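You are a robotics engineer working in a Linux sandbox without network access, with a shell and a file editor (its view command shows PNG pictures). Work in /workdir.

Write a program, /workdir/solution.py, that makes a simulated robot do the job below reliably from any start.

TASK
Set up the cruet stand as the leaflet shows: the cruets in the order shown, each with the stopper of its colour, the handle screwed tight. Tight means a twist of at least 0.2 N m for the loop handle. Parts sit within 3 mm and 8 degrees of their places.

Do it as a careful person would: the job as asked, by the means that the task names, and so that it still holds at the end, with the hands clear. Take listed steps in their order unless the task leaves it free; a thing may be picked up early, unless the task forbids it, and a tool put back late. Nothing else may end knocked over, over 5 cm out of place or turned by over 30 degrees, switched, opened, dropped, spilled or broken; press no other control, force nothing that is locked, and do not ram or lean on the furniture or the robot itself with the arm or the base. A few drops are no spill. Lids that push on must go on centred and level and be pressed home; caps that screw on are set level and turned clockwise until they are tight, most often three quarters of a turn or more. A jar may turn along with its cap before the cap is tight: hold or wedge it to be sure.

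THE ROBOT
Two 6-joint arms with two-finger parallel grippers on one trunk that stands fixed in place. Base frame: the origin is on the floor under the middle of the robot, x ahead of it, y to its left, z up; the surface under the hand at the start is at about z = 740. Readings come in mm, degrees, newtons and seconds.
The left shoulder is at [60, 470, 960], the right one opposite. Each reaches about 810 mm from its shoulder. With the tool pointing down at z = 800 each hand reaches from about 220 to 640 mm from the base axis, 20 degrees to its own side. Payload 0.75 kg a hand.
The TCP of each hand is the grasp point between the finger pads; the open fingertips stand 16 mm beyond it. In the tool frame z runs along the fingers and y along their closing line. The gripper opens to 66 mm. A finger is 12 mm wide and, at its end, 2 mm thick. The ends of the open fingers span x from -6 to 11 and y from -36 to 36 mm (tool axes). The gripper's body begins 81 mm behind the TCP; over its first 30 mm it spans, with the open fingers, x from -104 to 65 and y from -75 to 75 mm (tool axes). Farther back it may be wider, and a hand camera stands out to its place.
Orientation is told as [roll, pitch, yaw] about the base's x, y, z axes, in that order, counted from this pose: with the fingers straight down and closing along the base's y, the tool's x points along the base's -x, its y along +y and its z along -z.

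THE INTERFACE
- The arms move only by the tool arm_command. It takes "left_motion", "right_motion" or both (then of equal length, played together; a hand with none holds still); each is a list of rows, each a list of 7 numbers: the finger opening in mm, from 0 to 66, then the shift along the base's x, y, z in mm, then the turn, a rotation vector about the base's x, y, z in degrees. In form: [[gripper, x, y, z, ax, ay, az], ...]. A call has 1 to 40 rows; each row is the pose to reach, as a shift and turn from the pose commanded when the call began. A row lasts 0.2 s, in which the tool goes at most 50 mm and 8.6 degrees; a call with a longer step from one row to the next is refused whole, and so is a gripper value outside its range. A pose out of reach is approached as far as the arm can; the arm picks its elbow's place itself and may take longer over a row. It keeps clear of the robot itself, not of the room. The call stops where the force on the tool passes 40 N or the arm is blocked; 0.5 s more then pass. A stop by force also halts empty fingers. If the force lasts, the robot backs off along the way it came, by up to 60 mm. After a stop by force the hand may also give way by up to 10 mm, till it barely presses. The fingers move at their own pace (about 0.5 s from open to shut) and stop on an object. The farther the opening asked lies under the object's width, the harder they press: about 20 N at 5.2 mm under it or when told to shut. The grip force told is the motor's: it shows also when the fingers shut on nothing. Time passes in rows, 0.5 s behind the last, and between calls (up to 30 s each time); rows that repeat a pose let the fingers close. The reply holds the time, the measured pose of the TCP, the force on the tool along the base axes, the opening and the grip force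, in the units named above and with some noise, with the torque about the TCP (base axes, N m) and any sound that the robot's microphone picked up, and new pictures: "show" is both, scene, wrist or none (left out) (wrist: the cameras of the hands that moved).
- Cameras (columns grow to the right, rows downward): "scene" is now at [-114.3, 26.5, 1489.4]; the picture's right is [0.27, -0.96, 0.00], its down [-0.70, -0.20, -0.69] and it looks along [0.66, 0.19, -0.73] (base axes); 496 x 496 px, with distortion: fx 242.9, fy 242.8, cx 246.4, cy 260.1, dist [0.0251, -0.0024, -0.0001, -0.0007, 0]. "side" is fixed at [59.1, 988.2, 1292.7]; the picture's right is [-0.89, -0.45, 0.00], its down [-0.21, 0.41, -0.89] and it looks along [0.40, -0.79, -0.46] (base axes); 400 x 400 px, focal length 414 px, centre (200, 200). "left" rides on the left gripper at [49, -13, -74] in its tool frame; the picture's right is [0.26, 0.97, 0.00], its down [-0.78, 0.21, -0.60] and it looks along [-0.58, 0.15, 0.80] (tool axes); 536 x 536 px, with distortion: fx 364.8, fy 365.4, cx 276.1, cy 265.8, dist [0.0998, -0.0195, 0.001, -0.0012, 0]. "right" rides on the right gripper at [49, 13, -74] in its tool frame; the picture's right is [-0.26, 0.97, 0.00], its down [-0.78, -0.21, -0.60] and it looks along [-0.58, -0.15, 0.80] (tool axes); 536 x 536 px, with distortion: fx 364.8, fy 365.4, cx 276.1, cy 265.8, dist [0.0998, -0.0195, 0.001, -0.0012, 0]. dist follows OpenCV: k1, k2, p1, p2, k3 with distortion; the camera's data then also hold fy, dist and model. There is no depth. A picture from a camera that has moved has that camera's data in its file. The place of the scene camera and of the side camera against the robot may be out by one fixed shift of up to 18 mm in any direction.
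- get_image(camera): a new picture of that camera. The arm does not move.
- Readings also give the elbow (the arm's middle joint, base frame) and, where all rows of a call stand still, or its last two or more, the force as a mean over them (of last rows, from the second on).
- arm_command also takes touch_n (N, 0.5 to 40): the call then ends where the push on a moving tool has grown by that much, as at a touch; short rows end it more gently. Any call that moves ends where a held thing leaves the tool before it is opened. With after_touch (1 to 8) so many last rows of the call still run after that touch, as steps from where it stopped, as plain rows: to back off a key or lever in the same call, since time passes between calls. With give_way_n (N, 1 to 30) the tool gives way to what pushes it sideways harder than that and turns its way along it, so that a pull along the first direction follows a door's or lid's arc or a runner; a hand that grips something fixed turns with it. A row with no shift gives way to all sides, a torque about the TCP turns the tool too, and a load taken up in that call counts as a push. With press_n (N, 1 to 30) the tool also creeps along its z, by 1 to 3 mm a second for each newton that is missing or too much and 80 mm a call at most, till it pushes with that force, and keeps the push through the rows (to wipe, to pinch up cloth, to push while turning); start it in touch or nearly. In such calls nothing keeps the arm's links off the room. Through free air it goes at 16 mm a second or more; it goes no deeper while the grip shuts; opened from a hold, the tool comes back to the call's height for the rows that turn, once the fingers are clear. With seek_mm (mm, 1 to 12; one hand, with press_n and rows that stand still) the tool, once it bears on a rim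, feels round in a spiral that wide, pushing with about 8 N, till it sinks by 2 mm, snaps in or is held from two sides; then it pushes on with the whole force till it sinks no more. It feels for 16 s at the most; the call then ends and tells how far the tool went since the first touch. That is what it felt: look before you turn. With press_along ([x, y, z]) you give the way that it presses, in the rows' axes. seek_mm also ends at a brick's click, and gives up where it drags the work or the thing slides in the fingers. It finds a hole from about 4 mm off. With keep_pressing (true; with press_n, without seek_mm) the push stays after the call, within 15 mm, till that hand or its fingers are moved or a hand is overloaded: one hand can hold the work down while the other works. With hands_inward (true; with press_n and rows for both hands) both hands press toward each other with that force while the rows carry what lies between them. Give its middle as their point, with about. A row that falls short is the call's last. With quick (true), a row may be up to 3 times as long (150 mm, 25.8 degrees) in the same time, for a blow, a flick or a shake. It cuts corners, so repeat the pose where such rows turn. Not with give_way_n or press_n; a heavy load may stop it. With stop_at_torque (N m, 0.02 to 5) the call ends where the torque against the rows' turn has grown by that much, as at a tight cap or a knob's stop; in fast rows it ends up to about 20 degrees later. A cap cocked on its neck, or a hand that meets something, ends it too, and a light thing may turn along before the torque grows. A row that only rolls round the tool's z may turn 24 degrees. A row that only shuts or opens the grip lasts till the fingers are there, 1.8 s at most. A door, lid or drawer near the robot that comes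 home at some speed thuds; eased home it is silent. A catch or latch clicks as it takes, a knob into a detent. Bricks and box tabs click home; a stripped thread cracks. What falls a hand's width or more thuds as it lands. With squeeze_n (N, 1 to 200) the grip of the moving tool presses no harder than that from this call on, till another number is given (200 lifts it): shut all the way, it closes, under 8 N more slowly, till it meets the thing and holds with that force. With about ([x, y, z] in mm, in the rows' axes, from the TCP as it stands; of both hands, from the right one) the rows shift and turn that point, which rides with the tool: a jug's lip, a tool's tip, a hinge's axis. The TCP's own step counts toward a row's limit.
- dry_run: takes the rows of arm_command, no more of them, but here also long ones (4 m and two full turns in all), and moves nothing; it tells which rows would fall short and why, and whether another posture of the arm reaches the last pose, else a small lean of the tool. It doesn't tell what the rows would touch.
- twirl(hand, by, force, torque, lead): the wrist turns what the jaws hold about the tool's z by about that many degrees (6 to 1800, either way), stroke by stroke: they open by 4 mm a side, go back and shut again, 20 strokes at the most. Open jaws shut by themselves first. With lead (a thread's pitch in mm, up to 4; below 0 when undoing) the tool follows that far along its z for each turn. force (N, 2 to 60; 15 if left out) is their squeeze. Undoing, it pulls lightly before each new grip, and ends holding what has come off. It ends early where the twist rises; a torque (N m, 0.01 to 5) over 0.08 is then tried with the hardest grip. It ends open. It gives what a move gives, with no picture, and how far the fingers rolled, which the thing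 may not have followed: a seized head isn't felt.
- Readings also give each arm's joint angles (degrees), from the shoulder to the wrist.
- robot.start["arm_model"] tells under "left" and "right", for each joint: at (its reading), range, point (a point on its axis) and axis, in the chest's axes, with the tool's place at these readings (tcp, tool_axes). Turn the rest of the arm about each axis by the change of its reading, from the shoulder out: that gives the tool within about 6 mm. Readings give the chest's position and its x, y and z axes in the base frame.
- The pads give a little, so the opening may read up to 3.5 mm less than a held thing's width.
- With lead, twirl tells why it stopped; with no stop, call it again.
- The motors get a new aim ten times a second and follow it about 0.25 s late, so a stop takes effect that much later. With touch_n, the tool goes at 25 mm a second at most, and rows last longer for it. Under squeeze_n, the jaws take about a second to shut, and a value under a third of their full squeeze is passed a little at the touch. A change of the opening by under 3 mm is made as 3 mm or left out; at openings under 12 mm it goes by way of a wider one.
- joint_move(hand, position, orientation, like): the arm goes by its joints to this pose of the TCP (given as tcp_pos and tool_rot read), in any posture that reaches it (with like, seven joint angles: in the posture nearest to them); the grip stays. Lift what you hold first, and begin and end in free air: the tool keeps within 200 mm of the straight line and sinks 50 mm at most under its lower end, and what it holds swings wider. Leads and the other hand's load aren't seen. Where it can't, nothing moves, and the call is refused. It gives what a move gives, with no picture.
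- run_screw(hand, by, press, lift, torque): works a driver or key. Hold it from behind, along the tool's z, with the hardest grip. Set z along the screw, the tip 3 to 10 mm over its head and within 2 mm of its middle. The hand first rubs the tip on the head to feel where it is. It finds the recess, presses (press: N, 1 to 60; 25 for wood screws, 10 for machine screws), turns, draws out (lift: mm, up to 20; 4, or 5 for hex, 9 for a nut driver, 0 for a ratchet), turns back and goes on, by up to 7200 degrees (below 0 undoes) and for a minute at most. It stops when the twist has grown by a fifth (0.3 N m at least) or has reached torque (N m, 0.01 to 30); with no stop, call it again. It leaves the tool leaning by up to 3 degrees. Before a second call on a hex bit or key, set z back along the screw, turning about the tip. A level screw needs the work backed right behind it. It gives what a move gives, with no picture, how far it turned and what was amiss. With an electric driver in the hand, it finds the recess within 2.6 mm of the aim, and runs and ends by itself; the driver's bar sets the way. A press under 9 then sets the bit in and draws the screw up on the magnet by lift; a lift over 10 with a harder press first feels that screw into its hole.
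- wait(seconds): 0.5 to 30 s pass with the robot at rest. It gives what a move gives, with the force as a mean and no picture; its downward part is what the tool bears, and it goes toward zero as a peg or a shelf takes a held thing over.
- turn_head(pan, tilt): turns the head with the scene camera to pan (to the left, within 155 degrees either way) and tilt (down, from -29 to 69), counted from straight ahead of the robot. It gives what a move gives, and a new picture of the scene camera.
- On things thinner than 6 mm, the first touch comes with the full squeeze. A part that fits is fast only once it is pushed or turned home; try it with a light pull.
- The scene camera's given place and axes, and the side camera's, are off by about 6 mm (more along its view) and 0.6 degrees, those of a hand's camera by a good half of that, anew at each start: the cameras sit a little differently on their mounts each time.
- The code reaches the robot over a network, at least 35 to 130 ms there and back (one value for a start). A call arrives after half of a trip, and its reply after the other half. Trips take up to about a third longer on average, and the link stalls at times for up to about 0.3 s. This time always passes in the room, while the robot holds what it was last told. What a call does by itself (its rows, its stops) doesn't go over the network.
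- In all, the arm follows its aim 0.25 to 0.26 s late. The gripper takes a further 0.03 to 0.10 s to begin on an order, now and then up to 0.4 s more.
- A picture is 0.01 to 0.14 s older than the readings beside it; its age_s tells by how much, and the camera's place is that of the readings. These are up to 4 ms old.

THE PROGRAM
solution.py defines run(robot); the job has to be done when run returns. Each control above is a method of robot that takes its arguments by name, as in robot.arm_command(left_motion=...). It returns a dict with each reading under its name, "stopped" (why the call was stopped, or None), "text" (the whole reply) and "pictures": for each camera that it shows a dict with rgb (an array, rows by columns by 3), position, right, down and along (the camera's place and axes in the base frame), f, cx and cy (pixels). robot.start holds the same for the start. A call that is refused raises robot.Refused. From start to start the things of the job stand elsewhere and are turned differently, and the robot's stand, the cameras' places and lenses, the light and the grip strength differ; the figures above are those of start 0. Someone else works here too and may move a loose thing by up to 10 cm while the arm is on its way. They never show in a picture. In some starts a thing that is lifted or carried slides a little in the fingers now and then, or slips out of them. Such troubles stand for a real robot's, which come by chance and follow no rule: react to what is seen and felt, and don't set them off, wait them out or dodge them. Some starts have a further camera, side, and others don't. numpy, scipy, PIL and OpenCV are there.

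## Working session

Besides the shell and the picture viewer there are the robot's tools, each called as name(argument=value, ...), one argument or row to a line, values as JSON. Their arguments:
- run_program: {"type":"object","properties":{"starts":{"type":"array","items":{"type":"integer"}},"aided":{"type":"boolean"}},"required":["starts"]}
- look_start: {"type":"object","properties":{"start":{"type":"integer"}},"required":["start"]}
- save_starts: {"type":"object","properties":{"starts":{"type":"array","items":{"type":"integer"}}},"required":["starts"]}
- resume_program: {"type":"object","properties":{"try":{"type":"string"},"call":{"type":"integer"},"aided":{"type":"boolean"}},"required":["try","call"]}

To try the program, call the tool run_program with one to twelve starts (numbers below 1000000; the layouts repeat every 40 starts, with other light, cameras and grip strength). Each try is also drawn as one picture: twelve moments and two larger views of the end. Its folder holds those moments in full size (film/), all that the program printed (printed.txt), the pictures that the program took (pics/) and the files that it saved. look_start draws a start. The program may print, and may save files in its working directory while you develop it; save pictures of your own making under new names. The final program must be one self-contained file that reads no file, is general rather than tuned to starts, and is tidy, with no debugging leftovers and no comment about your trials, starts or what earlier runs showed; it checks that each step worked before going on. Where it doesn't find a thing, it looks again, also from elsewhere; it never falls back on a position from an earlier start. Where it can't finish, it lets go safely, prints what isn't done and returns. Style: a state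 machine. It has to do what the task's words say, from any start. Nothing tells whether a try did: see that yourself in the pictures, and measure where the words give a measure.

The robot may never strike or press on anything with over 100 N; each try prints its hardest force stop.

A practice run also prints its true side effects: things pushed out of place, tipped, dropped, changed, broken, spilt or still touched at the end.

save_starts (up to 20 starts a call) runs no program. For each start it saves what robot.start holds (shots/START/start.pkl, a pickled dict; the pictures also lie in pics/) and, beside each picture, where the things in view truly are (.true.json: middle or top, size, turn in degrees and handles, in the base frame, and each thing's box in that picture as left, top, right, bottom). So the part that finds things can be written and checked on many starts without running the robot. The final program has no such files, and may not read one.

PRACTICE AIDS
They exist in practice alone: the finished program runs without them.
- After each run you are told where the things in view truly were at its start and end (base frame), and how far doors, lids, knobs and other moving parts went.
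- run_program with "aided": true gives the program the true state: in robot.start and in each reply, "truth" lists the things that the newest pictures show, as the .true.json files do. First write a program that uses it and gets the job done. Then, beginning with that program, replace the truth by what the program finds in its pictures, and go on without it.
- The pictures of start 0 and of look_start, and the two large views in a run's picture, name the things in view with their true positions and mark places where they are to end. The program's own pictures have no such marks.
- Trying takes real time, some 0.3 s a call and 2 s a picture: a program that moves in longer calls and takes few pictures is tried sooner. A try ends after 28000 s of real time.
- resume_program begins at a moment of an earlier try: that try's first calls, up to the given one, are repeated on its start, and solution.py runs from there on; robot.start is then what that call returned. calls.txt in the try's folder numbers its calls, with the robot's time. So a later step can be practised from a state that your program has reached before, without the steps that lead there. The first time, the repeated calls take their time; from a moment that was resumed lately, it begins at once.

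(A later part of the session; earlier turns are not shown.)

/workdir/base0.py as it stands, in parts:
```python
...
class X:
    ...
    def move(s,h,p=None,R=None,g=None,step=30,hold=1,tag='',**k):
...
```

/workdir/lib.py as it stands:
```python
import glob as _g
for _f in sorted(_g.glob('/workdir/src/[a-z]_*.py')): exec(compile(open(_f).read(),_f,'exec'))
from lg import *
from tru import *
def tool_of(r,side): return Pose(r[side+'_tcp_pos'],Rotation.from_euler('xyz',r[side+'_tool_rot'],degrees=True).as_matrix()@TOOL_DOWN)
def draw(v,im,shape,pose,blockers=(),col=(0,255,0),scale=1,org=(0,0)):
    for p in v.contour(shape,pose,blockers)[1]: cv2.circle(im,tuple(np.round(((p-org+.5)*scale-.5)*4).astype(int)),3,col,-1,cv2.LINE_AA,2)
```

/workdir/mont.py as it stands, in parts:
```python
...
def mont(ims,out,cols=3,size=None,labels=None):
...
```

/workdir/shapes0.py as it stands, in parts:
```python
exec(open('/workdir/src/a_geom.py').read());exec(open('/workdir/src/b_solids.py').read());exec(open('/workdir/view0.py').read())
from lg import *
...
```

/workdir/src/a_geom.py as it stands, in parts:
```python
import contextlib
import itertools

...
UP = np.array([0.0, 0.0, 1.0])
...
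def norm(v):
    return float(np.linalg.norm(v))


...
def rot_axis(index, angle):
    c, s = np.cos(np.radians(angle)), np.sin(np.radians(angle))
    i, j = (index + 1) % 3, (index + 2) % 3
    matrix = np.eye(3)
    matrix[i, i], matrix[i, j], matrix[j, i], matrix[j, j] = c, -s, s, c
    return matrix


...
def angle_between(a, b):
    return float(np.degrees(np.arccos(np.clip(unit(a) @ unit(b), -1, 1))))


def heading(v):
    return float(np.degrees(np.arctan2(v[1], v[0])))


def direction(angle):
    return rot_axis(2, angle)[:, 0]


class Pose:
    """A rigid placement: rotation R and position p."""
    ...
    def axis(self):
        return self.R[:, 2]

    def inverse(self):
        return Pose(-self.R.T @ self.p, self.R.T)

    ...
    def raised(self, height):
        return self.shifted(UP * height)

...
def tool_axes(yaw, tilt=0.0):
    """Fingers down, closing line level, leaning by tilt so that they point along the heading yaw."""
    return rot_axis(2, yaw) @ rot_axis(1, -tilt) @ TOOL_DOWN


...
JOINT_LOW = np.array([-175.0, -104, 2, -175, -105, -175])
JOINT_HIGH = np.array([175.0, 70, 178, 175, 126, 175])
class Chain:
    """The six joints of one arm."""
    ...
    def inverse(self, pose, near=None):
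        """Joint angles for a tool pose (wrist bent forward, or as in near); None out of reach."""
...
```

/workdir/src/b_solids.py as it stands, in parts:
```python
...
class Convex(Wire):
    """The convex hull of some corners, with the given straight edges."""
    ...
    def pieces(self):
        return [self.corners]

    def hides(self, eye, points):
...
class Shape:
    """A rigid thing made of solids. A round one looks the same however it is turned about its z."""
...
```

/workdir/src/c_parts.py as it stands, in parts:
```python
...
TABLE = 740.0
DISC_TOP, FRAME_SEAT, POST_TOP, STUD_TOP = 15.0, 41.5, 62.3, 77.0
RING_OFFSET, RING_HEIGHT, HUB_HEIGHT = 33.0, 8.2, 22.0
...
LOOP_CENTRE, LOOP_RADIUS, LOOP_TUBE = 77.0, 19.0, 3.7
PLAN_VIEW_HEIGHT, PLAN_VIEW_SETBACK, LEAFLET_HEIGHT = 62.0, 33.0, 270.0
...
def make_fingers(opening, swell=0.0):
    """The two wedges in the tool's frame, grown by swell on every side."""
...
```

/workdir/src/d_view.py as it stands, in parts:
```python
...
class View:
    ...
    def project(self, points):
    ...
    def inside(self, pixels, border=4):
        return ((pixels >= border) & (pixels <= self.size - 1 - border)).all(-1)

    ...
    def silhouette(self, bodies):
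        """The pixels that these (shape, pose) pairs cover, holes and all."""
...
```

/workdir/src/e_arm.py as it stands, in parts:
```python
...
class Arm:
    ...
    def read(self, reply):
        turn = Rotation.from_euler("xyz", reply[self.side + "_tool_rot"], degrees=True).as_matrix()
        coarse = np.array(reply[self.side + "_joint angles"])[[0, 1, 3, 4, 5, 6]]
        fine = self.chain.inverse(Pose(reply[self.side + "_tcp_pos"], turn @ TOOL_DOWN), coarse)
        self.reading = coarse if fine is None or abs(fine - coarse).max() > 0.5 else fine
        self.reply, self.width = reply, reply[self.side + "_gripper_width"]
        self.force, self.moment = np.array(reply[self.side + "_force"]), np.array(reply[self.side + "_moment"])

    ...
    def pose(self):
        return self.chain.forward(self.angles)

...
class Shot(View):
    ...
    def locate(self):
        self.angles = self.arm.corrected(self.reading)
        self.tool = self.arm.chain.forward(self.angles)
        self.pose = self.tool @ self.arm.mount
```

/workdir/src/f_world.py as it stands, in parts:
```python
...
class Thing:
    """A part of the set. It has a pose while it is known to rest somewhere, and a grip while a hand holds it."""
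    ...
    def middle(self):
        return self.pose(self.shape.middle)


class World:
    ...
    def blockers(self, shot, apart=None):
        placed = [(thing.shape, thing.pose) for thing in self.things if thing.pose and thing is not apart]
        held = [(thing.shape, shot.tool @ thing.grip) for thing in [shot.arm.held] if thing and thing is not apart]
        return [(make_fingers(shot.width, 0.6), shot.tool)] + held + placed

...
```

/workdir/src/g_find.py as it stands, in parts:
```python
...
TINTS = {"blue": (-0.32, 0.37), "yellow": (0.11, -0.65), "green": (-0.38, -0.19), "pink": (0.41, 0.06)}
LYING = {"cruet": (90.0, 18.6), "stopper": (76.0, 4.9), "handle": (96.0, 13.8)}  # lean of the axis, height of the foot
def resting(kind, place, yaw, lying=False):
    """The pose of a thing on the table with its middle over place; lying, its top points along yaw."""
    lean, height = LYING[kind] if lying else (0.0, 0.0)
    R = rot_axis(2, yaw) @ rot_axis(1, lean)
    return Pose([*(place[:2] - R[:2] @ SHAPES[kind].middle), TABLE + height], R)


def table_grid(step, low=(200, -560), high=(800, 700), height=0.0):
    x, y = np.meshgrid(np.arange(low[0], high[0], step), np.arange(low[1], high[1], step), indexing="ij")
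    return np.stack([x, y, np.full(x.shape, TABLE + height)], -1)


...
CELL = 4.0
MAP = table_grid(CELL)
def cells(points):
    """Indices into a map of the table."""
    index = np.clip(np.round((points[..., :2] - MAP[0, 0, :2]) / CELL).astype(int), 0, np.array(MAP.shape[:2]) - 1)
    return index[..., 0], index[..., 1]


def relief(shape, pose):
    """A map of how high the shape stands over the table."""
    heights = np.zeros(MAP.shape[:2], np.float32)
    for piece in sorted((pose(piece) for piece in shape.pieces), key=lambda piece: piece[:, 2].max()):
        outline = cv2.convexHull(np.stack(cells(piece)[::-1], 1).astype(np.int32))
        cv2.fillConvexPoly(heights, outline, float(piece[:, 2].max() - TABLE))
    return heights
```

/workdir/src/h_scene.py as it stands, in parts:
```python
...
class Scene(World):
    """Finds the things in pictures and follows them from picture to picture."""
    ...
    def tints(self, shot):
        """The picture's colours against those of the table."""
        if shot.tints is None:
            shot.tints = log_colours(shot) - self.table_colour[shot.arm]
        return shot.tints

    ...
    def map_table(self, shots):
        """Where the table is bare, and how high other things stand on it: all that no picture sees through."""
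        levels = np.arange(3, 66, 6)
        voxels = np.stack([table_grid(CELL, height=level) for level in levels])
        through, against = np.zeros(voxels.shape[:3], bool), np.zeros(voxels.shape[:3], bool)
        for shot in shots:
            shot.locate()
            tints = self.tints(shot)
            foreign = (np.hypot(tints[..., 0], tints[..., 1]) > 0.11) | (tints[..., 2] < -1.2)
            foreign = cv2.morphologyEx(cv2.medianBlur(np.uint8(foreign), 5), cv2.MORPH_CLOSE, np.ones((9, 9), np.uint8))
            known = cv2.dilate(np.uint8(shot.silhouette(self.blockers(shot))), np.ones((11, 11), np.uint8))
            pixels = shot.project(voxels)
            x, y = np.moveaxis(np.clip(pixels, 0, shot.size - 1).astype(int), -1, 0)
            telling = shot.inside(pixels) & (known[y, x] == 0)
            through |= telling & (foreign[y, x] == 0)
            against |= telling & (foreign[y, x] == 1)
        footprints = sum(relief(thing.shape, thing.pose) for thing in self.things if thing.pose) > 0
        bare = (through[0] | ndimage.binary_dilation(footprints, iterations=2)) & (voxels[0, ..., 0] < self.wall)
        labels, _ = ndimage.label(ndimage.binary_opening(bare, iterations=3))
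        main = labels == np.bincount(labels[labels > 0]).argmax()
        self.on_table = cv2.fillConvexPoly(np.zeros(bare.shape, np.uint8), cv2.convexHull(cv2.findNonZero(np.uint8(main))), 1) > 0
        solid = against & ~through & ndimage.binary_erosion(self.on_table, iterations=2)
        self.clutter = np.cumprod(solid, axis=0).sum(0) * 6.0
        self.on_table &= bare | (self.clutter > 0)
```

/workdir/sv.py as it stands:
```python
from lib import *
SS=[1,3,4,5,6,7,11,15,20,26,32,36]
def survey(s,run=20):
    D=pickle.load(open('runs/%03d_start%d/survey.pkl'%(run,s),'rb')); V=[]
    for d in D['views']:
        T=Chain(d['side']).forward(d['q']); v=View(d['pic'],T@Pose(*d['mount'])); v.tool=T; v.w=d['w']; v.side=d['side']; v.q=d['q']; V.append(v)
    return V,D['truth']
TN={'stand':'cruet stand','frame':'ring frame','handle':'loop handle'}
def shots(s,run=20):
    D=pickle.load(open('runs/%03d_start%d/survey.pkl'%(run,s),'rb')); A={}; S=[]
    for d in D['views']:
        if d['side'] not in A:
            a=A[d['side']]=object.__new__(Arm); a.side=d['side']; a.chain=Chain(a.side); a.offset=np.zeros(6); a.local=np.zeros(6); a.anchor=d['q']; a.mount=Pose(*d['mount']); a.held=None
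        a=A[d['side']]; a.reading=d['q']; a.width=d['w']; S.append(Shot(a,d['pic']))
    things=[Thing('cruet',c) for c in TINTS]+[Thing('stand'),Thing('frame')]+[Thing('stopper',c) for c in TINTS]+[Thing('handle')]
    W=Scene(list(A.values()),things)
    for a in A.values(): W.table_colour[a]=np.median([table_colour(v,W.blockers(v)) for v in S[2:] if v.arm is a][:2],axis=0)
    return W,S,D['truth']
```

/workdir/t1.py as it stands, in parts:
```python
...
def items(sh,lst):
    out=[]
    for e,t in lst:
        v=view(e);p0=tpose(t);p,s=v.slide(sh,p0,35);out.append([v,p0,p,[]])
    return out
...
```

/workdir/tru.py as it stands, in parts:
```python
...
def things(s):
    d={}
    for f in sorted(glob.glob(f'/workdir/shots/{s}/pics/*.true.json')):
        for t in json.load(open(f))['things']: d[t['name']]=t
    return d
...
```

View /workdir/v/a.png

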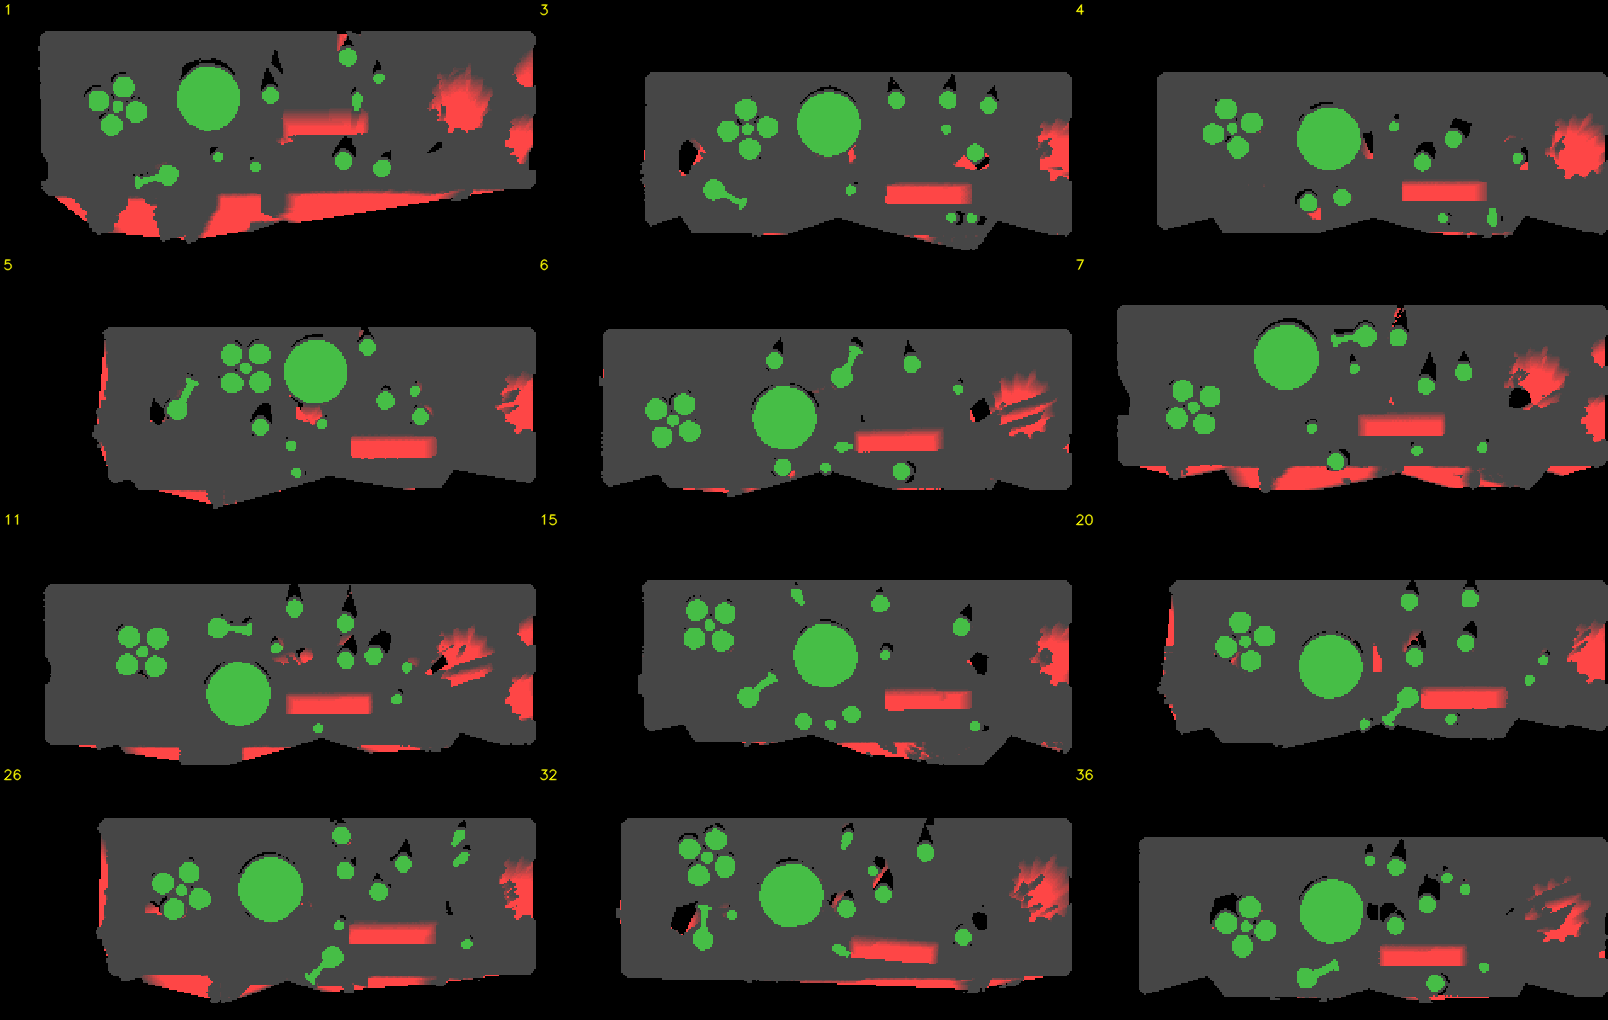

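```bash
cd /workdir && python3 - <<'E'
from sv import *
ims=[]
for s,ids in((36,[0,1,2,8,9]),(1,[0,1,2,5,6]),(11,[1,2,3,6,8])):
    W,S,T=shots(s)
    for i in ids:
        t=cv2.GaussianBlur(W.tints(S[i]),(0,0),2); d=np.hypot(t[...,0],t[...,1])
        im=cv2.applyColorMap(np.uint8(np.clip(d/.2,0,1)*255),cv2.COLORMAP_JET); im=(im*.6+S[i].rgb[...,::-1]*.4).astype(np.uint8); im[S[i].silhouette(W.blockers(S[i]))]//=3; ims.append(im)
mont(ims,'v/a.jpg',5,310)
E
```

```text
(no output)
```

View /workdir/v/a.jpg

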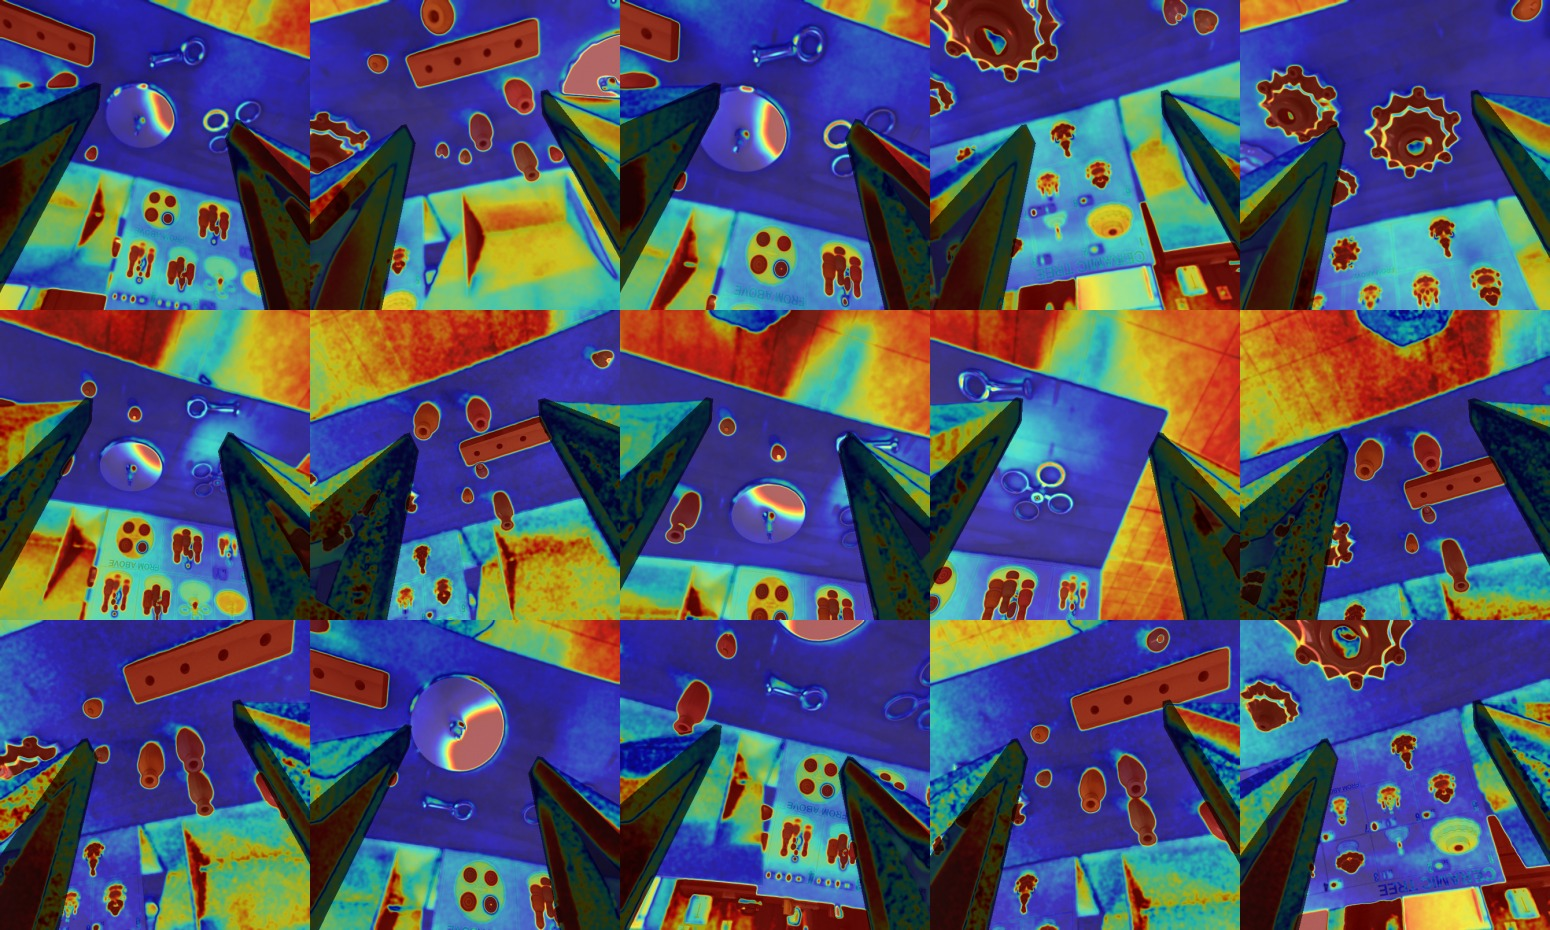

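```bash
cd /workdir && python3 - <<'E'
p='/workdir/src/h_scene.py'; s=open(p).read()
a=s.index('        through, against = np.zeros')
s=s[:a]+'''        through, against = np.zeros((2, *voxels.shape[:3]), bool)
        for shot in shots:
            shot.locate()
            tints = cv2.GaussianBlur(self.tints(shot), (0, 0), 2)
            tinge = ndimage.grey_closing(np.hypot(tints[..., 0], tints[..., 1]) + (tints[..., 2] < -1.2), 9)
            known = cv2.dilate(np.uint8(shot.silhouette(self.blockers(shot))), np.ones((11, 11), np.uint8))
            pixels = shot.project(voxels)
            x, y = np.moveaxis(np.clip(pixels, 0, shot.size - 1).astype(int), -1, 0)
            telling = shot.inside(pixels) & (known[y, x] == 0)
            through |= telling & (tinge[y, x] < 0.05)
            against |= telling & (tinge[y, x] > 0.16)
        footprints = sum(relief(thing.shape, thing.pose) for thing in self.things if thing.pose) > 0
        labels, _ = ndimage.label(ndimage.binary_opening((through[0] | footprints) & (MAP[..., 0] < self.wall), iterations=3))
        outline = cv2.convexHull(cv2.findNonZero(np.uint8(labels == np.bincount(labels[labels > 0]).argmax())))
        self.on_table = cv2.fillConvexPoly(np.zeros(labels.shape, np.uint8), outline, 1) > 0
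        solid = against & ~through & ndimage.binary_erosion(self.on_table, iterations=2)
        self.clutter = ndimage.grey_opening(np.cumprod(solid, axis=0).sum(0) * 6.0, 3)
'''
open(p,'w').write(s)
E
cat > t20.py <<'E'
from sv import *
W,S,T=shots(1); ims=[]
for a,i in zip(W.arms,(2,6)):
    v=S[i]; im=gam(v.rgb[...,::-1].copy(),.5); im[v.silhouette(W.blockers(v)),2]+=60; ims.append(im)
def cover(poses):
    n=np.zeros(MAP.shape[:2])
    for a,i in zip(W.arms,(2,6)):
        v=S[i]
        for x,y,z,yaw,t in poses:
            Tt=Pose([x,-y*a.chain.sign,z],tool_axes(-yaw*a.chain.sign,t)); q=a.chain.inverse(Tt); print(q.round(),end=' ') if a.side=='left' else 0
            v.pose=Tt@a.mount; m=cv2.dilate(np.uint8(v.silhouette([(make_fingers(66,.6),Tt)])),np.ones((15,15))); P=MAP+[0,0,20]; px=v.project(P); x_,y_=np.moveaxis(np.clip(px,0,535).astype(int),-1,0)
            n+=v.inside(px,15)&(m[y_,x_]==0)&(np.linalg.norm(P-v.pose.p,axis=2)<480)
    print(); return cv2.resize(cv2.applyColorMap(np.uint8(n.clip(0,4)*63),cv2.COLORMAP_VIRIDIS)[::-1,::-1],None,fx=1.7,fy=1.7,interpolation=0)
A=cover([(330,130,1000,0,-10),(400,110,1000,0,20),(420,340,1000,0,20),(350,440,1000,0,-10)])
B=cover([(310,90,1000,0,-22),(420,70,1000,0,12),(430,290,1000,0,15),(310,280,1000,0,-22),(370,450,1000,0,-10)])
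ims.append(np.vstack([A,B])); mont(ims,'v/a.jpg',3)
E
python3 t20.py
```

```text
[48. 20. 75.  7. 92. 48.] [ 53.  19.  78. -17.  71.  57.] [ 24.  -6. 111. -10.  57.  28.] [  5.  -5. 108.   1.  87.   5.] 
[ 49.  30.  62.  17. 103.  51.] [51. 32. 55. -9. 85. 52.] [ 29.   2. 100.  -8.  65.  32.] [30.  5. 99. 11. 96. 30.] [  3.  -1. 104.   1.  88.   3.] 
```

View /workdir/v/a.jpg

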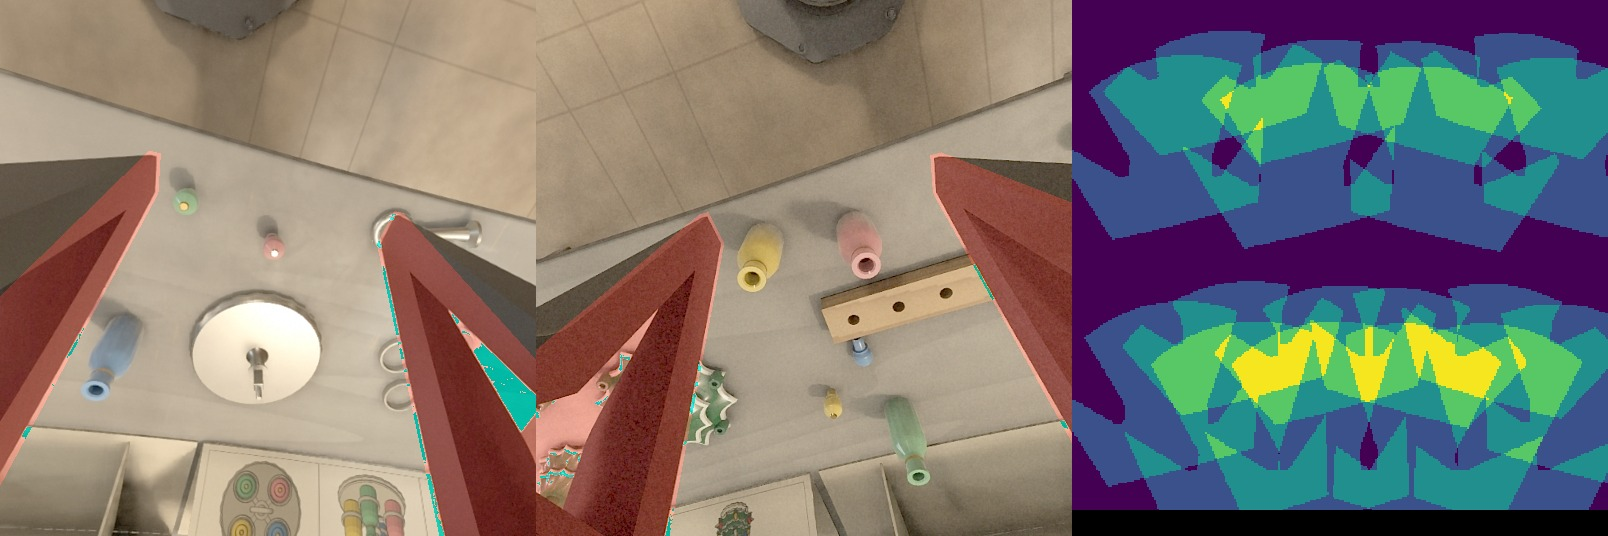

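```bash
cd /workdir && python3 - <<'E'
p='/workdir/src/b_solids.py'; s=open(p).read()
s=s.replace("        return [self.corners]\n","        return [np.linspace(self.corners[:, None], self.corners[None], 7).reshape(-1, 3)]\n")
open(p,'w').write(s)
E
cat > t21.py <<'E'
from sv import *
W,S,T=shots(1); G=table_grid(10,(240,-480),(690,560),20)
masks={}
for a,i in zip(W.arms,(2,6)):
    v=S[i]; v.pose=a.mount; masks[a]=cv2.dilate(np.uint8(v.silhouette([(make_fingers(66,.6),Pose())])),np.ones((45,45)))
def one(p):
    x,y,z,yaw,t=p; n=0
    for a,i in zip(W.arms,(2,6)):
        v=S[i]; Tt=Pose([x,-y*a.chain.sign,z],tool_axes(-yaw*a.chain.sign,t)); q=a.chain.inverse(Tt)
        if q is None or not(25<q[4]<112) or abs(q[3])>60 or not(300<=x<=440) or not 60<=y<=460 or not(960<=z<=1040) or q[2]<45: return None
        v.pose=Tt@a.mount; px=v.project(G); x_,y_=np.moveaxis(np.clip(px,0,535).astype(int),-1,0)
        n=n+(v.inside(px,25)&(masks[a][y_,x_]==0))*np.clip((520-np.linalg.norm(G-v.pose.p,axis=2))/100,0,1)
    return n
wt=np.where((G[...,1]>-420)&(G[...,1]<490),1,.3)
def val(ns): return (np.interp(sum(ns),[0,1,2,3],[-4,0,1,1.3])*wt).mean()
rng=np.random.default_rng(0); best=None
for trial in range(4):
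    P=np.array([(310,90,1000,0,-22),(420,70,1000,0,12),(430,290,1000,0,15),(310,280,1000,0,-22),(370,450,1000,0,-10)],float); N=[one(p) for p in P]; cur=val(N)
    for it in range(5000):
        k=rng.integers(5); p=np.round((P[k]+rng.normal(size=5)*[25,35,0,12,7]*rng.choice([.4,1,2]))/[10,10,10,5,5])*[10,10,10,5,5]; n=one(p)
        if n is None: continue
        M=N[:k]+[n]+N[k+1:]; c=val(M)
        if c>cur-.01*(1-it/4000)*rng.random(): P[k]=p; N=M; cur=c
    print(round(cur,3),P.astype(int).tolist(),(sum(N)<.5).mean().round(3))
    if not best or cur>best[0]: best=(cur,sum(N))
v=S[2]; v.locate(); im=gam(v.rgb[...,::-1].copy(),.5); im[v.silhouette(W.blockers(v))]//=2
mont([cv2.resize(im,(300,300)),cv2.resize(cv2.applyColorMap(np.uint8(best[1].clip(0,4)*63),cv2.COLORMAP_VIRIDIS)[::-1,::-1],None,fx=6,fy=6,interpolation=0)],'v/a.jpg',2)
E
python3 t21.py
```

```text
0.904 [[370, 110, 1000, 0, -20], [320, 60, 1000, -15, -15], [380, 390, 1000, -25, -25], [400, 200, 1000, -5, -25], [440, 360, 1000, 15, -30]] 0.017
0.915 [[320, 60, 1000, -15, -15], [420, 150, 1000, -20, -15], [380, 180, 1000, -5, -25], [380, 390, 1000, -5, -25], [380, 340, 1000, -10, -25]] 0.016
0.917 [[370, 90, 1000, 5, -20], [330, 80, 1000, -15, -20], [410, 250, 1000, -15, -25], [430, 300, 1000, 30, -25], [370, 390, 1000, -15, -25]] 0.019
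0.92 [[420, 230, 1000, -35, -20], [350, 100, 1000, -15, -20], [440, 240, 1000, -120, -25], [420, 390, 1000, 0, -30], [370, 320, 1000, -15, -25]] 0.014
```

View /workdir/v/a.jpg

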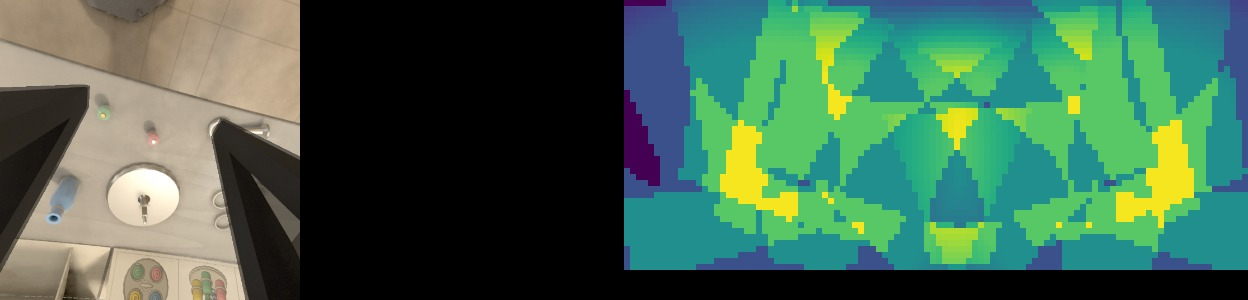

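```bash
cd /workdir
cat > src/i_plan.py <<'E'


# ---------------------------------------------------------------- planning grasps and ways

LIFT = 105.0


def lattice(first, second, first_z, second_z):
    """Points on the faces of a block between two rectangles (x0, x1, y0, y1) at two heights."""
    points = []
    for share in np.linspace(0, 1, int(abs(first_z - second_z) / 9) + 2):
        x0, x1, y0, y1 = np.array(first) + share * (np.array(second) - first)
        xs, ys = np.linspace(x0, x1, int((x1 - x0) / 9) + 2), np.linspace(y0, y1, int((y1 - y0) / 9) + 2)
        points += [(x, y, first_z + share * (second_z - first_z)) for x in xs for y in ys
                   if share == 0 or x in (x0, x1) or y in (y0, y1)]
    return np.array(points)


@functools.cache
def hand_points(opening):
    """The outside of the hand in the tool's frame."""
    finger = np.r_[lattice((-1, 9, 0, 2), (-24, 24, 5, 27), 16, -45), lattice((-24, 24, 5, 40), (-24, 24, 5, 40), -45, -81)]
    finger = finger + [0, opening / 2, 0]
    rail = lattice((-27, 27, -78, 78), (-27, 27, -78, 78), -78, -111)
    camera = lattice((24, 66, -35, 35), (24, 78, -35, 35), -69, -120)
    housing = lattice((-113, -24, -30, 30), (-113, -24, -30, 30), -99, -135)
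    wrist = lattice((-45, 45, -45, 45), (-45, 45, -45, 45), -170, -245)[::5]
    return np.r_[finger, finger * [1, -1, 1], rail, camera, housing, wrist]


class Grasp:
    """A way to hold a part: the pads close on its axis at a height, the fingers pitched away from that axis."""

    def __init__(self, height, depth, width, opening, pitch, turn=0):
        self.height, self.width, self.opening, self.pitch = height, width, opening, pitch
        R = tool_axes(turn, pitch)
        self.pad = np.array([1.5, 0, depth])
        self.pose = Pose(UP * height - R @ self.pad, R)


GRASPS = {
    "stand": [Grasp(30 + pitch / 20, 8, 20.6, 44, pitch) for pitch in (0, 20, 35)],
    "frame": [Grasp(13 + pitch / 10, 7, 23.2, 38, pitch) for pitch in (0, 15, 25)],
    "cruet": [Grasp(79, 10, 19.7, 42, pitch) for pitch in (8, 20, 30, 40, 48, -20, -48)]
    + [Grasp(40, 8, 37, 60, pitch) for pitch in (90, -90)],
    "stopper": [Grasp(26, 10, 19.2, 40, pitch) for pitch in (15, 28, 38, 46, -20, -36, 60, -60, 76, -76)],
    "handle": [Grasp(LOOP_CENTRE, 8, 7.4, 30, 0, 90)]
    + [Grasp(42, 10, 11.5, 36, pitch) for pitch in (96, -96, 72, -72)]
    + [Grasp(42, 10, 11.5, 62, pitch) for pitch in (52, -51, 60)]}
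ANY_SPIN = range(0, 360, 15)


def is_lying(pose):
    return pose.axis[2] < 0.7


def spun(pose, spin):
    """A resting pose, set level and turned about the thing's own axis."""
    lean = angle_between(pose.axis, UP) if is_lying(pose) else 0.0
    yaw = heading(pose.axis if lean else pose.R[:, 0])
    return Pose(pose.p, rot_axis(2, yaw) @ rot_axis(1, lean) @ rot_axis(2, spin))


def spins(kind, pose):
    """The turns about its own axis that make no difference to how a resting thing can be grasped."""
    if is_lying(pose) or kind == "handle":
        return (0, 180)
    return (0, 90, 180, 270) if kind == "frame" else ANY_SPIN


def posture_cost(q):
    """How awkward a posture is: near a limit, at full stretch, or with the wrist straight."""
    if q is None or (q < JOINT_LOW + [12, 5, 26, 12, 125, 12]).any() or (q > JOINT_HIGH - [12, 5, 10, 12, 8, 12]).any():
        return np.inf
    return max(55 - q[2], 0) / 30 + max(45 - q[4], 0) / 25 + (q[3] / 110) ** 2 + (q[5] / 170) ** 4


class Terrain:
    """How high everything stands that a hand has to keep clear of."""

    def __init__(self, scene, apart=None, more=()):
        bodies = [(thing.shape, thing.pose) for thing in scene.things if thing.pose and thing is not apart]
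        self.heights = np.max([scene.clutter, (MAP[..., 0] > scene.wall) * LEAFLET_HEIGHT]
                              + [relief(*body) for body in bodies + list(more)], axis=0).astype(np.float32)
        self.tight, self.roomy = self.grown(4), self.grown(16)
        self.free = ndimage.distance_transform_edt(np.pad(scene.on_table & (self.heights == 0), 1))[1:-1, 1:-1] * CELL

    def grown(self, margin):
        kernel = cv2.getStructuringElement(cv2.MORPH_ELLIPSE, (int(2 * margin / CELL) + 1,) * 2)
        heights = cv2.dilate(self.heights, kernel)
        return TABLE + heights + margin * (heights > 0)

    def crowding(self, points):
        """Nothing with room to spare, more the nearer the points come to something, and infinite at a touch."""
        where = cells(points)
        if (points[:, 2] < self.tight[where]).any():
            return np.inf
        return np.count_nonzero(points[:, 2] < self.roomy[where]) ** 0.5 / 4

    def tool_cost(self, arm, tool, opening):
        """The cost of coming straight down to a tool pose."""
        low = arm.chain.inverse(tool)
        cost = posture_cost(low)
        if cost < np.inf:
            cost += self.crowding(tool(hand_points(opening)))
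        if cost < np.inf:
            high = arm.chain.inverse(tool.raised(LIFT))
            cost += posture_cost(high) / 2 if high is not None and abs(high - low).max() < 60 else np.inf
        return cost

    def best_spin(self, arm, grip, opening, pose, options):
        """The least cost, and its spin, of having a thing at a pose with the tool at grip in the thing's frame."""
        return min((self.tool_cost(arm, spun(pose, spin) @ grip, opening), spin) for spin in options)

    def spots(self, radius, count=12):
        """Roomy places on the table, the nearest to its middle first."""
        worth = np.minimum(self.free - radius, 35) - np.linalg.norm(MAP[..., :2] - [420, 100], axis=2) / 12
        worth[self.free < radius + 10] = -np.inf
        spots = []
        while len(spots) < count and worth.max() > -np.inf:
            spots.append(MAP[np.unravel_index(worth.argmax(), worth.shape)])
            worth[np.linalg.norm(MAP - spots[-1], axis=2) < 70] = -np.inf
        return spots


class Move:
    """One pick and place. Without a destination, the thing goes to its seat."""

    def __init__(self, thing, arm, grasp, spin, destination, cost):
        self.thing, self.arm, self.grasp, self.spin, self.destination, self.cost = thing, arm, grasp, spin, destination, cost

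    def tool(self):
        return spun(self.thing.pose, self.spin) @ self.grasp.pose


def waysides(kind, terrain):
    """Poses in which a thing may be put down on its way."""
    stances = {"frame": [(yaw, False) for yaw in (0, 30, 60)],
               "handle": [(yaw, False) for yaw in (0, 45, 90, 135)]}.get(kind, [(0, False)])
    stances += [(yaw, True) for yaw in range(0, 360, 40) if kind in LYING]
    radius = {"frame": 70, "handle": 45, "cruet": 35, "stopper": 20}[kind]
    return [resting(kind, spot, yaw, lying) for spot in terrain.spots(radius) for yaw, lying in stances]


def plan_move(thing, seat, terrain, arms, stop_cost=6.0):
    """The first move on the cheapest way to the seat, which may lead over up to three stops on the table."""
    holds = [(arm, grasp) for arm in arms for grasp in GRASPS[thing.kind]]

    def costs(pose, options):
        best = [terrain.best_spin(arm, grasp.pose, grasp.opening, pose, options) for arm, grasp in holds]
        return np.array([cost for cost, _ in best]), [spin for _, spin in best]

    pitches = np.array([abs(grasp.pitch - 10) / 25 for _, grasp in holds])
    first, first_spins = costs(thing.pose, spins(thing.kind, thing.pose))
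    onward = 1.5 * costs(seat, ANY_SPIN if thing.kind == "handle" else spins(thing.kind, seat))[0] + pitches
    if thing.kind == "handle":
        onward[[grasp.pitch != 0 for _, grasp in holds]] = np.inf
    destinations = [None] * len(holds)
    if first.min() < np.inf and (first + onward).min() > stop_cost + 2:
        stops = waysides(thing.kind, terrain)
        table = np.array([costs(stop, spins(thing.kind, stop))[0] for stop in stops]).reshape(-1, len(holds))
        for _ in range(3 * bool(stops)):
            by_stop = table + (table + onward).min(1, keepdims=True) + stop_cost
            for k in np.flatnonzero(by_stop.min(0) < onward):
                onward[k], destinations[k] = by_stop[:, k].min(), stops[by_stop[:, k].argmin()]
    k = np.argmin(first + onward)
    return Move(thing, *holds[k], first_spins[k], destinations[k], first[k] + onward[k])
E
sed -i 's/^import itertools/import functools\nimport itertools/' src/a_geom.py
cat > t22.py <<'E'
from sv import *
import time
def box(t,h,grow=3):
    c=np.array([[x*(t['size'][0]/2+grow),y*(t['size'][1]/2+grow),z] for x in(-1,1) for y in(-1,1) for z in(0,h)]); return relief(Shape([Convex(c)],0),Pose([*t['centre'][:2],TABLE],rot_axis(2,t['yaw'])))
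def truth_scene(s):
    T=things(s); A=[]
    for side in('left','right'):
        a=object.__new__(Arm); a.side=side; a.chain=Chain(side); a.held=None; A.append(a)
    th=[Thing('cruet',c) for c in TINTS]+[Thing('stand'),Thing('frame')]+[Thing('stopper',c) for c in TINTS]+[Thing('handle')]
    W=Scene(A,th); miss=[]
    for t in th:
        x=T.get(TN.get(t.kind,t.name))
        if x is None: miss.append(t.name); continue
        ly=x['tilt']>45; t.pose=resting(t.kind,np.array(x['centre']),x['yaw']-90*ly,ly)
    L=[x for k,x in T.items() if 'leaflet' in k]; W.wall=min(x['centre'][0] for x in L)-100
    W.clutter=np.max([box(x,40 if 'block' in k else 66,3 if 'block' in k else -8) for k,x in T.items() if 'block' in k or 'tree' in k and 'leaflet' not in k]+[0*MAP[...,0]],0)
    W.on_table=(MAP[...,0]>max(W.wall-385,235))&(MAP[...,0]<W.wall)&(MAP[...,1]<max(t.pose.p[1] for t in th if t.pose)+90)
    W.order=tuple(TINTS); return W,miss
if __name__=='__main__':
  for s in range(40):
    W,miss=truth_scene(s); st=W.things[4]
    print(s,miss,W.wall,st.pose and st.pose.p[:2],[round(norm((st.pose.p-a.chain.shoulder)[:2])) for a in W.arms],round(min(t.middle[0] for t in W.things if t.pose)),end=' || ' if s%2==0 else '\n')
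E
python3 t22.py
```

```text
0 [] 576.0 [309. 272.] [318, 783] 275 || Traceback (most recent call last):
  File "/workdir/t22.py", line 21, in <module>
    W,miss=truth_scene(s); st=W.things[4]
           ~~~~~~~~~~~^^^
  File "/workdir/t22.py", line 15, in truth_scene
    L=[x for k,x in T.items() if 'leaflet' in k]; W.wall=min(x['centre'][0] for x in L)-100
                                                         ~~~^^^^^^^^^^^^^^^^^^^^^^^^^^^
ValueError: min() iterable argument is empty
```

```bash
cd /workdir && python3 - <<'E'
from sv import *
for s in range(40):
    T=things(s); L=[(k[:4],x['centre'][:2]) for k,x in T.items() if 'leaflet' in k]; need=[k for k in list(TN.values())+[c+' '+k for c in TINTS for k in('cruet','stopper')]+['drilled stopper block'] if k not in T]
    tr=[x['centre'][:2] for k,x in T.items() if 'large' in k]
    print(s,len(T),L[:1],need,tr,max(x['centre'][0] for k,x in T.items() if 'leaflet' not in k and 'tree' not in k and x['centre'][2]>700 and abs(x['centre'][1])<520),end=' || ' if s%2==0 else '\n')
print(list(things(0)))
E
```

```text
0 14 [('cand', [676.0, 1.0])] [] [[400.0, -340.0]] 521.0 || 1 12 [] [] [] 658.0
2 13 [] [] [[450.0, -390.0]] 567.0 || 3 16 [('cand', [726.0, -199.0])] [] [[450.0, -540.0]] 567.0
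4 14 [('crue', [727.0, 281.0])] [] [] 497.0 || 5 14 [('cand', [726.0, -199.0])] [] [[450.0, -540.0]] 580.0
6 14 [('cand', [726.0, -99.0])] [] [[450.0, -440.0]] 550.0 || 7 13 [] [] [[500.0, -390.0]] 604.0
8 15 [('crue', [724.0, 379.0])] [] [[450.0, -390.0]] 544.0 || 9 12 [] [] [] 550.0
10 13 [('cand', [726.0, -99.0])] [] [] 554.0 || 11 14 [('cand', [726.0, -49.0])] [] [[450.0, -390.0]] 573.0
12 14 [('cand', [726.0, -49.0])] [] [[450.0, -390.0]] 580.0 || 13 15 [('cand', [726.0, -199.0])] [] [[450.0, -540.0]] 554.0
14 16 [('tree', [724.0, -481.0])] [] [[450.0, -390.0]] 586.0 || 15 13 [('crue', [724.0, 229.0])] [] [] 582.0
16 15 [] [] [[450.0, -440.0]] 579.0 || 17 13 [('cand', [776.0, -199.0])] [] [] 609.0
18 14 [('crue', [724.0, 229.0])] [] [[450.0, -540.0]] 559.0 || 19 14 [('cand', [726.0, 1.0])] [] [[450.0, -340.0]] 546.0
20 13 [] [] [[450.0, -540.0]] 578.0 || 21 13 [('crue', [774.0, 279.0])] [] [] 623.0
22 14 [('cand', [726.0, -99.0])] [] [[450.0, -440.0]] 513.0 || 23 13 [('crue', [724.0, 329.0])] [] [] 547.0
24 14 [('cand', [726.0, -99.0])] [] [[450.0, -440.0]] 578.0 || 25 12 [] [] [] 560.0
26 12 [] [] [] 627.0 || 27 13 [('crue', [724.0, 229.0])] [] [] 557.0
28 14 [('cand', [726.0, -99.0])] [] [[450.0, -440.0]] 532.0 || 29 15 [('crue', [724.0, 429.0])] [] [[450.0, -340.0]] 524.0
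30 14 [('cand', [726.0, -99.0])] [] [[450.0, -440.0]] 588.0 || 31 13 [] [] [[500.0, -390.0]] 641.0
32 12 [] [] [] 615.0 || 33 13 [] [] [[500.0, -490.0]] 616.0
34 13 [] [] [[500.0, -290.0]] 616.0 || 35 14 [('cand', [726.0, -99.0])] [] [[450.0, -440.0]] 579.0
36 13 [] [] [[450.0, -440.0]] 569.0 || 37 14 [('crue', [724.0, 329.0])] [] [[450.0, -440.0]] 568.0
38 13 [] [] [[450.0, -440.0]] 574.0 || 39 13 [('crue', [715.0, 281.0])] [] [] 540.0
['cruet stand', 'ring frame', 'pink cruet', 'pink stopper', 'green cruet', 'green stopper', 'yellow cruet', 'yellow stopper', 'blue cruet', 'blue stopper', 'loop handle', 'drilled stopper block', 'large tree tier', 'candelabra leaflet']
```

```bash
cd /workdir && cat >> src/i_plan.py <<'E'


STAND_RADIUS = 74.0


def screwing_cost(arm, place, terrain):
    """The cost of a half turn of the handle on a stand at this place."""
    grasp, ahead = GRASPS["handle"][0], heading(place - arm.chain.shoulder)
    tools = [Pose(place * [1, 1, 0] + UP * (TABLE + HANDLE_SEAT), rot_axis(2, ahead - turn)) @ grasp.pose
             for turn in (0, 45, 90, 135, 180)]
    return max(terrain.tool_cost(arm, tool, grasp.opening) for tool in tools)


def plan_slide(stand, scene, arms):
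    """The stand is too heavy to lift. Plans the slide to a place where it can be worked on, None if it is at one."""
    terrain, start = Terrain(scene, stand), stand.pose.p
    if min(screwing_cost(arm, start, terrain) for arm in arms) < 2.5:
        return None
    room = min(terrain.free[cells(start)] - CELL, STAND_RADIUS + 10)
    ways = []
    for length, bearing in itertools.product(range(30, 241, 15), range(0, 360, 10)):
        way = start + np.linspace(0, length, 12)[:, None] * direction(bearing)
        free = terrain.free[cells(way)]
        if free.min() >= room and free[-1] >= STAND_RADIUS + 10:
            cost = 2 * min(screwing_cost(arm, way[-1], terrain) for arm in arms)
            ways.append((cost + length / 80 + max(STAND_RADIUS + 30 - free[2:].min(), 0) / 10, way))
    for cost, way in sorted(ways, key=lambda each: each[0])[:8]:
        moves = [Move(stand, arm, grasp, spin, Pose(way[-1], stand.pose.R), cost + grasp.pitch / 25 + max(
            terrain.tool_cost(arm, Pose(point, spun(stand.pose, spin).R) @ grasp.pose, grasp.opening) for point in way[[0, 4, 8, -1]]))
                 for arm in arms for grasp in GRASPS["stand"] for spin in ANY_SPIN]
        best = min(moves, key=lambda move: move.cost)
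        if best.cost < np.inf:
            return best
    return Move(stand, None, None, 0, None, np.inf)
E
sed -i 's/^DISC_TOP, FRAME_SEAT, POST_TOP, STUD_TOP = 15.0, 41.5, 62.3, 77.0/DISC_TOP, FRAME_SEAT, POST_TOP, HANDLE_SEAT, STUD_TOP = 15.0, 41.5, 62.3, 63.6, 77.0/' src/c_parts.py
sed -i "s/W.wall=min(x\['centre'\]\[0\] for x in L)-100/W.wall=min(x['centre'][0] for x in L)-100 if L else max(624,max(t.middle[0] for t in th)+46)/" t22.py
cat > t23.py <<'E'
from t22 import *
for s in range(40):
    W,miss=truth_scene(s); st=W.things[4]; t0=time.time()
    m=plan_slide(st,W,W.arms)
    if m: print(s,W.wall,st.pose.p[:2],[round(norm((st.pose.p-a.chain.shoulder)[:2])) for a in W.arms],'%.1f'%m.cost,m.arm and (m.arm.side,m.grasp.pitch,(m.destination.p-st.pose.p)[:2].round(),[round(norm((m.destination.p-a.chain.shoulder)[:2])) for a in W.arms]),'%.1fs'%(time.time()-t0))
E
python3 t23.py
```

```text
1 704.0 [568. 199.] [576, 840] 1.8 ('left', 0, array([-29.,  34.]), [534, 851]) 0.1s
3 623.0 [509.  10.] [643, 657] 4.3 ('left', 20, array([-117.,   67.]), [514, 640]) 0.1s
4 626.0 [471.  93.] [558, 697] 0.9 ('left', 0, array([-29.,  34.]), [513, 709]) 0.1s
5 626.0 [523. -42.] [690, 631] inf None 0.2s
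7 650.0 [554. 195.] [565, 828] 1.3 ('left', 0, array([-39.,  22.]), [520, 824]) 0.1s
9 624 [508.  29.] [629, 671] inf None 0.2s
10 626.0 [477.  71.] [577, 683] 1.7 ('left', 0, array([-39.,  46.]), [518, 698]) 0.1s
13 624.0 [483.  -3.] [635, 630] 4.0 ('left', 20, array([-45.,  78.]), [547, 663]) 0.1s
15 624.0 [450.  15.] [599, 622] 4.6 ('left', 20, array([-52.,  30.]), [543, 616]) 0.1s
16 625.0 [499.  70.] [594, 696] 2.3 ('left', 20, array([-57.,  48.]), [519, 701]) 0.1s
17 676.0 [528.  46.] [632, 697] inf None 0.3s
18 624.0 [461.  -5.] [622, 614] 4.6 ('left', 20, array([-31.,  85.]), [538, 663]) 0.1s
19 626.0 [509. 243.] [503, 843] 0.6 ('left', 0, array([-26.,  15.]), [473, 842]) 0.1s
21 674.0 [487.  90.] [572, 704] 1.7 ('left', 0, array([-28.,  10.]), [544, 696]) 0.1s
25 624 [484.  71.] [582, 687] 2.1 ('left', 0, array([-74.,  13.]), [521, 655]) 0.1s
26 673.0 [501.  60.] [602, 689] 2.4 ('left', 20, array([-78.,  45.]), [515, 680]) 0.1s
27 624.0 [522.   6.] [655, 663] inf None 0.2s
31 687.0 [538. 191.] [553, 816] 0.8 ('left', 0, array([-39.,  22.]), [508, 812]) 0.2s
32 661.0 [493.  93.] [574, 710] 1.6 ('left', 0, array([-56.,  21.]), [519, 695]) 0.1s
33 662.0 [531.  37.] [640, 692] 3.3 ('left', 20, array([-67.,  80.]), [536, 713]) 0.1s
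37 624.0 [483.  97.] [564, 707] 1.1 ('left', 0, array([-29.,  34.]), [520, 719]) 0.1s
38 624 [507.  87.] [589, 714] 2.3 ('left', 20, array([-29.,  34.]), [544, 724]) 0.1s
```

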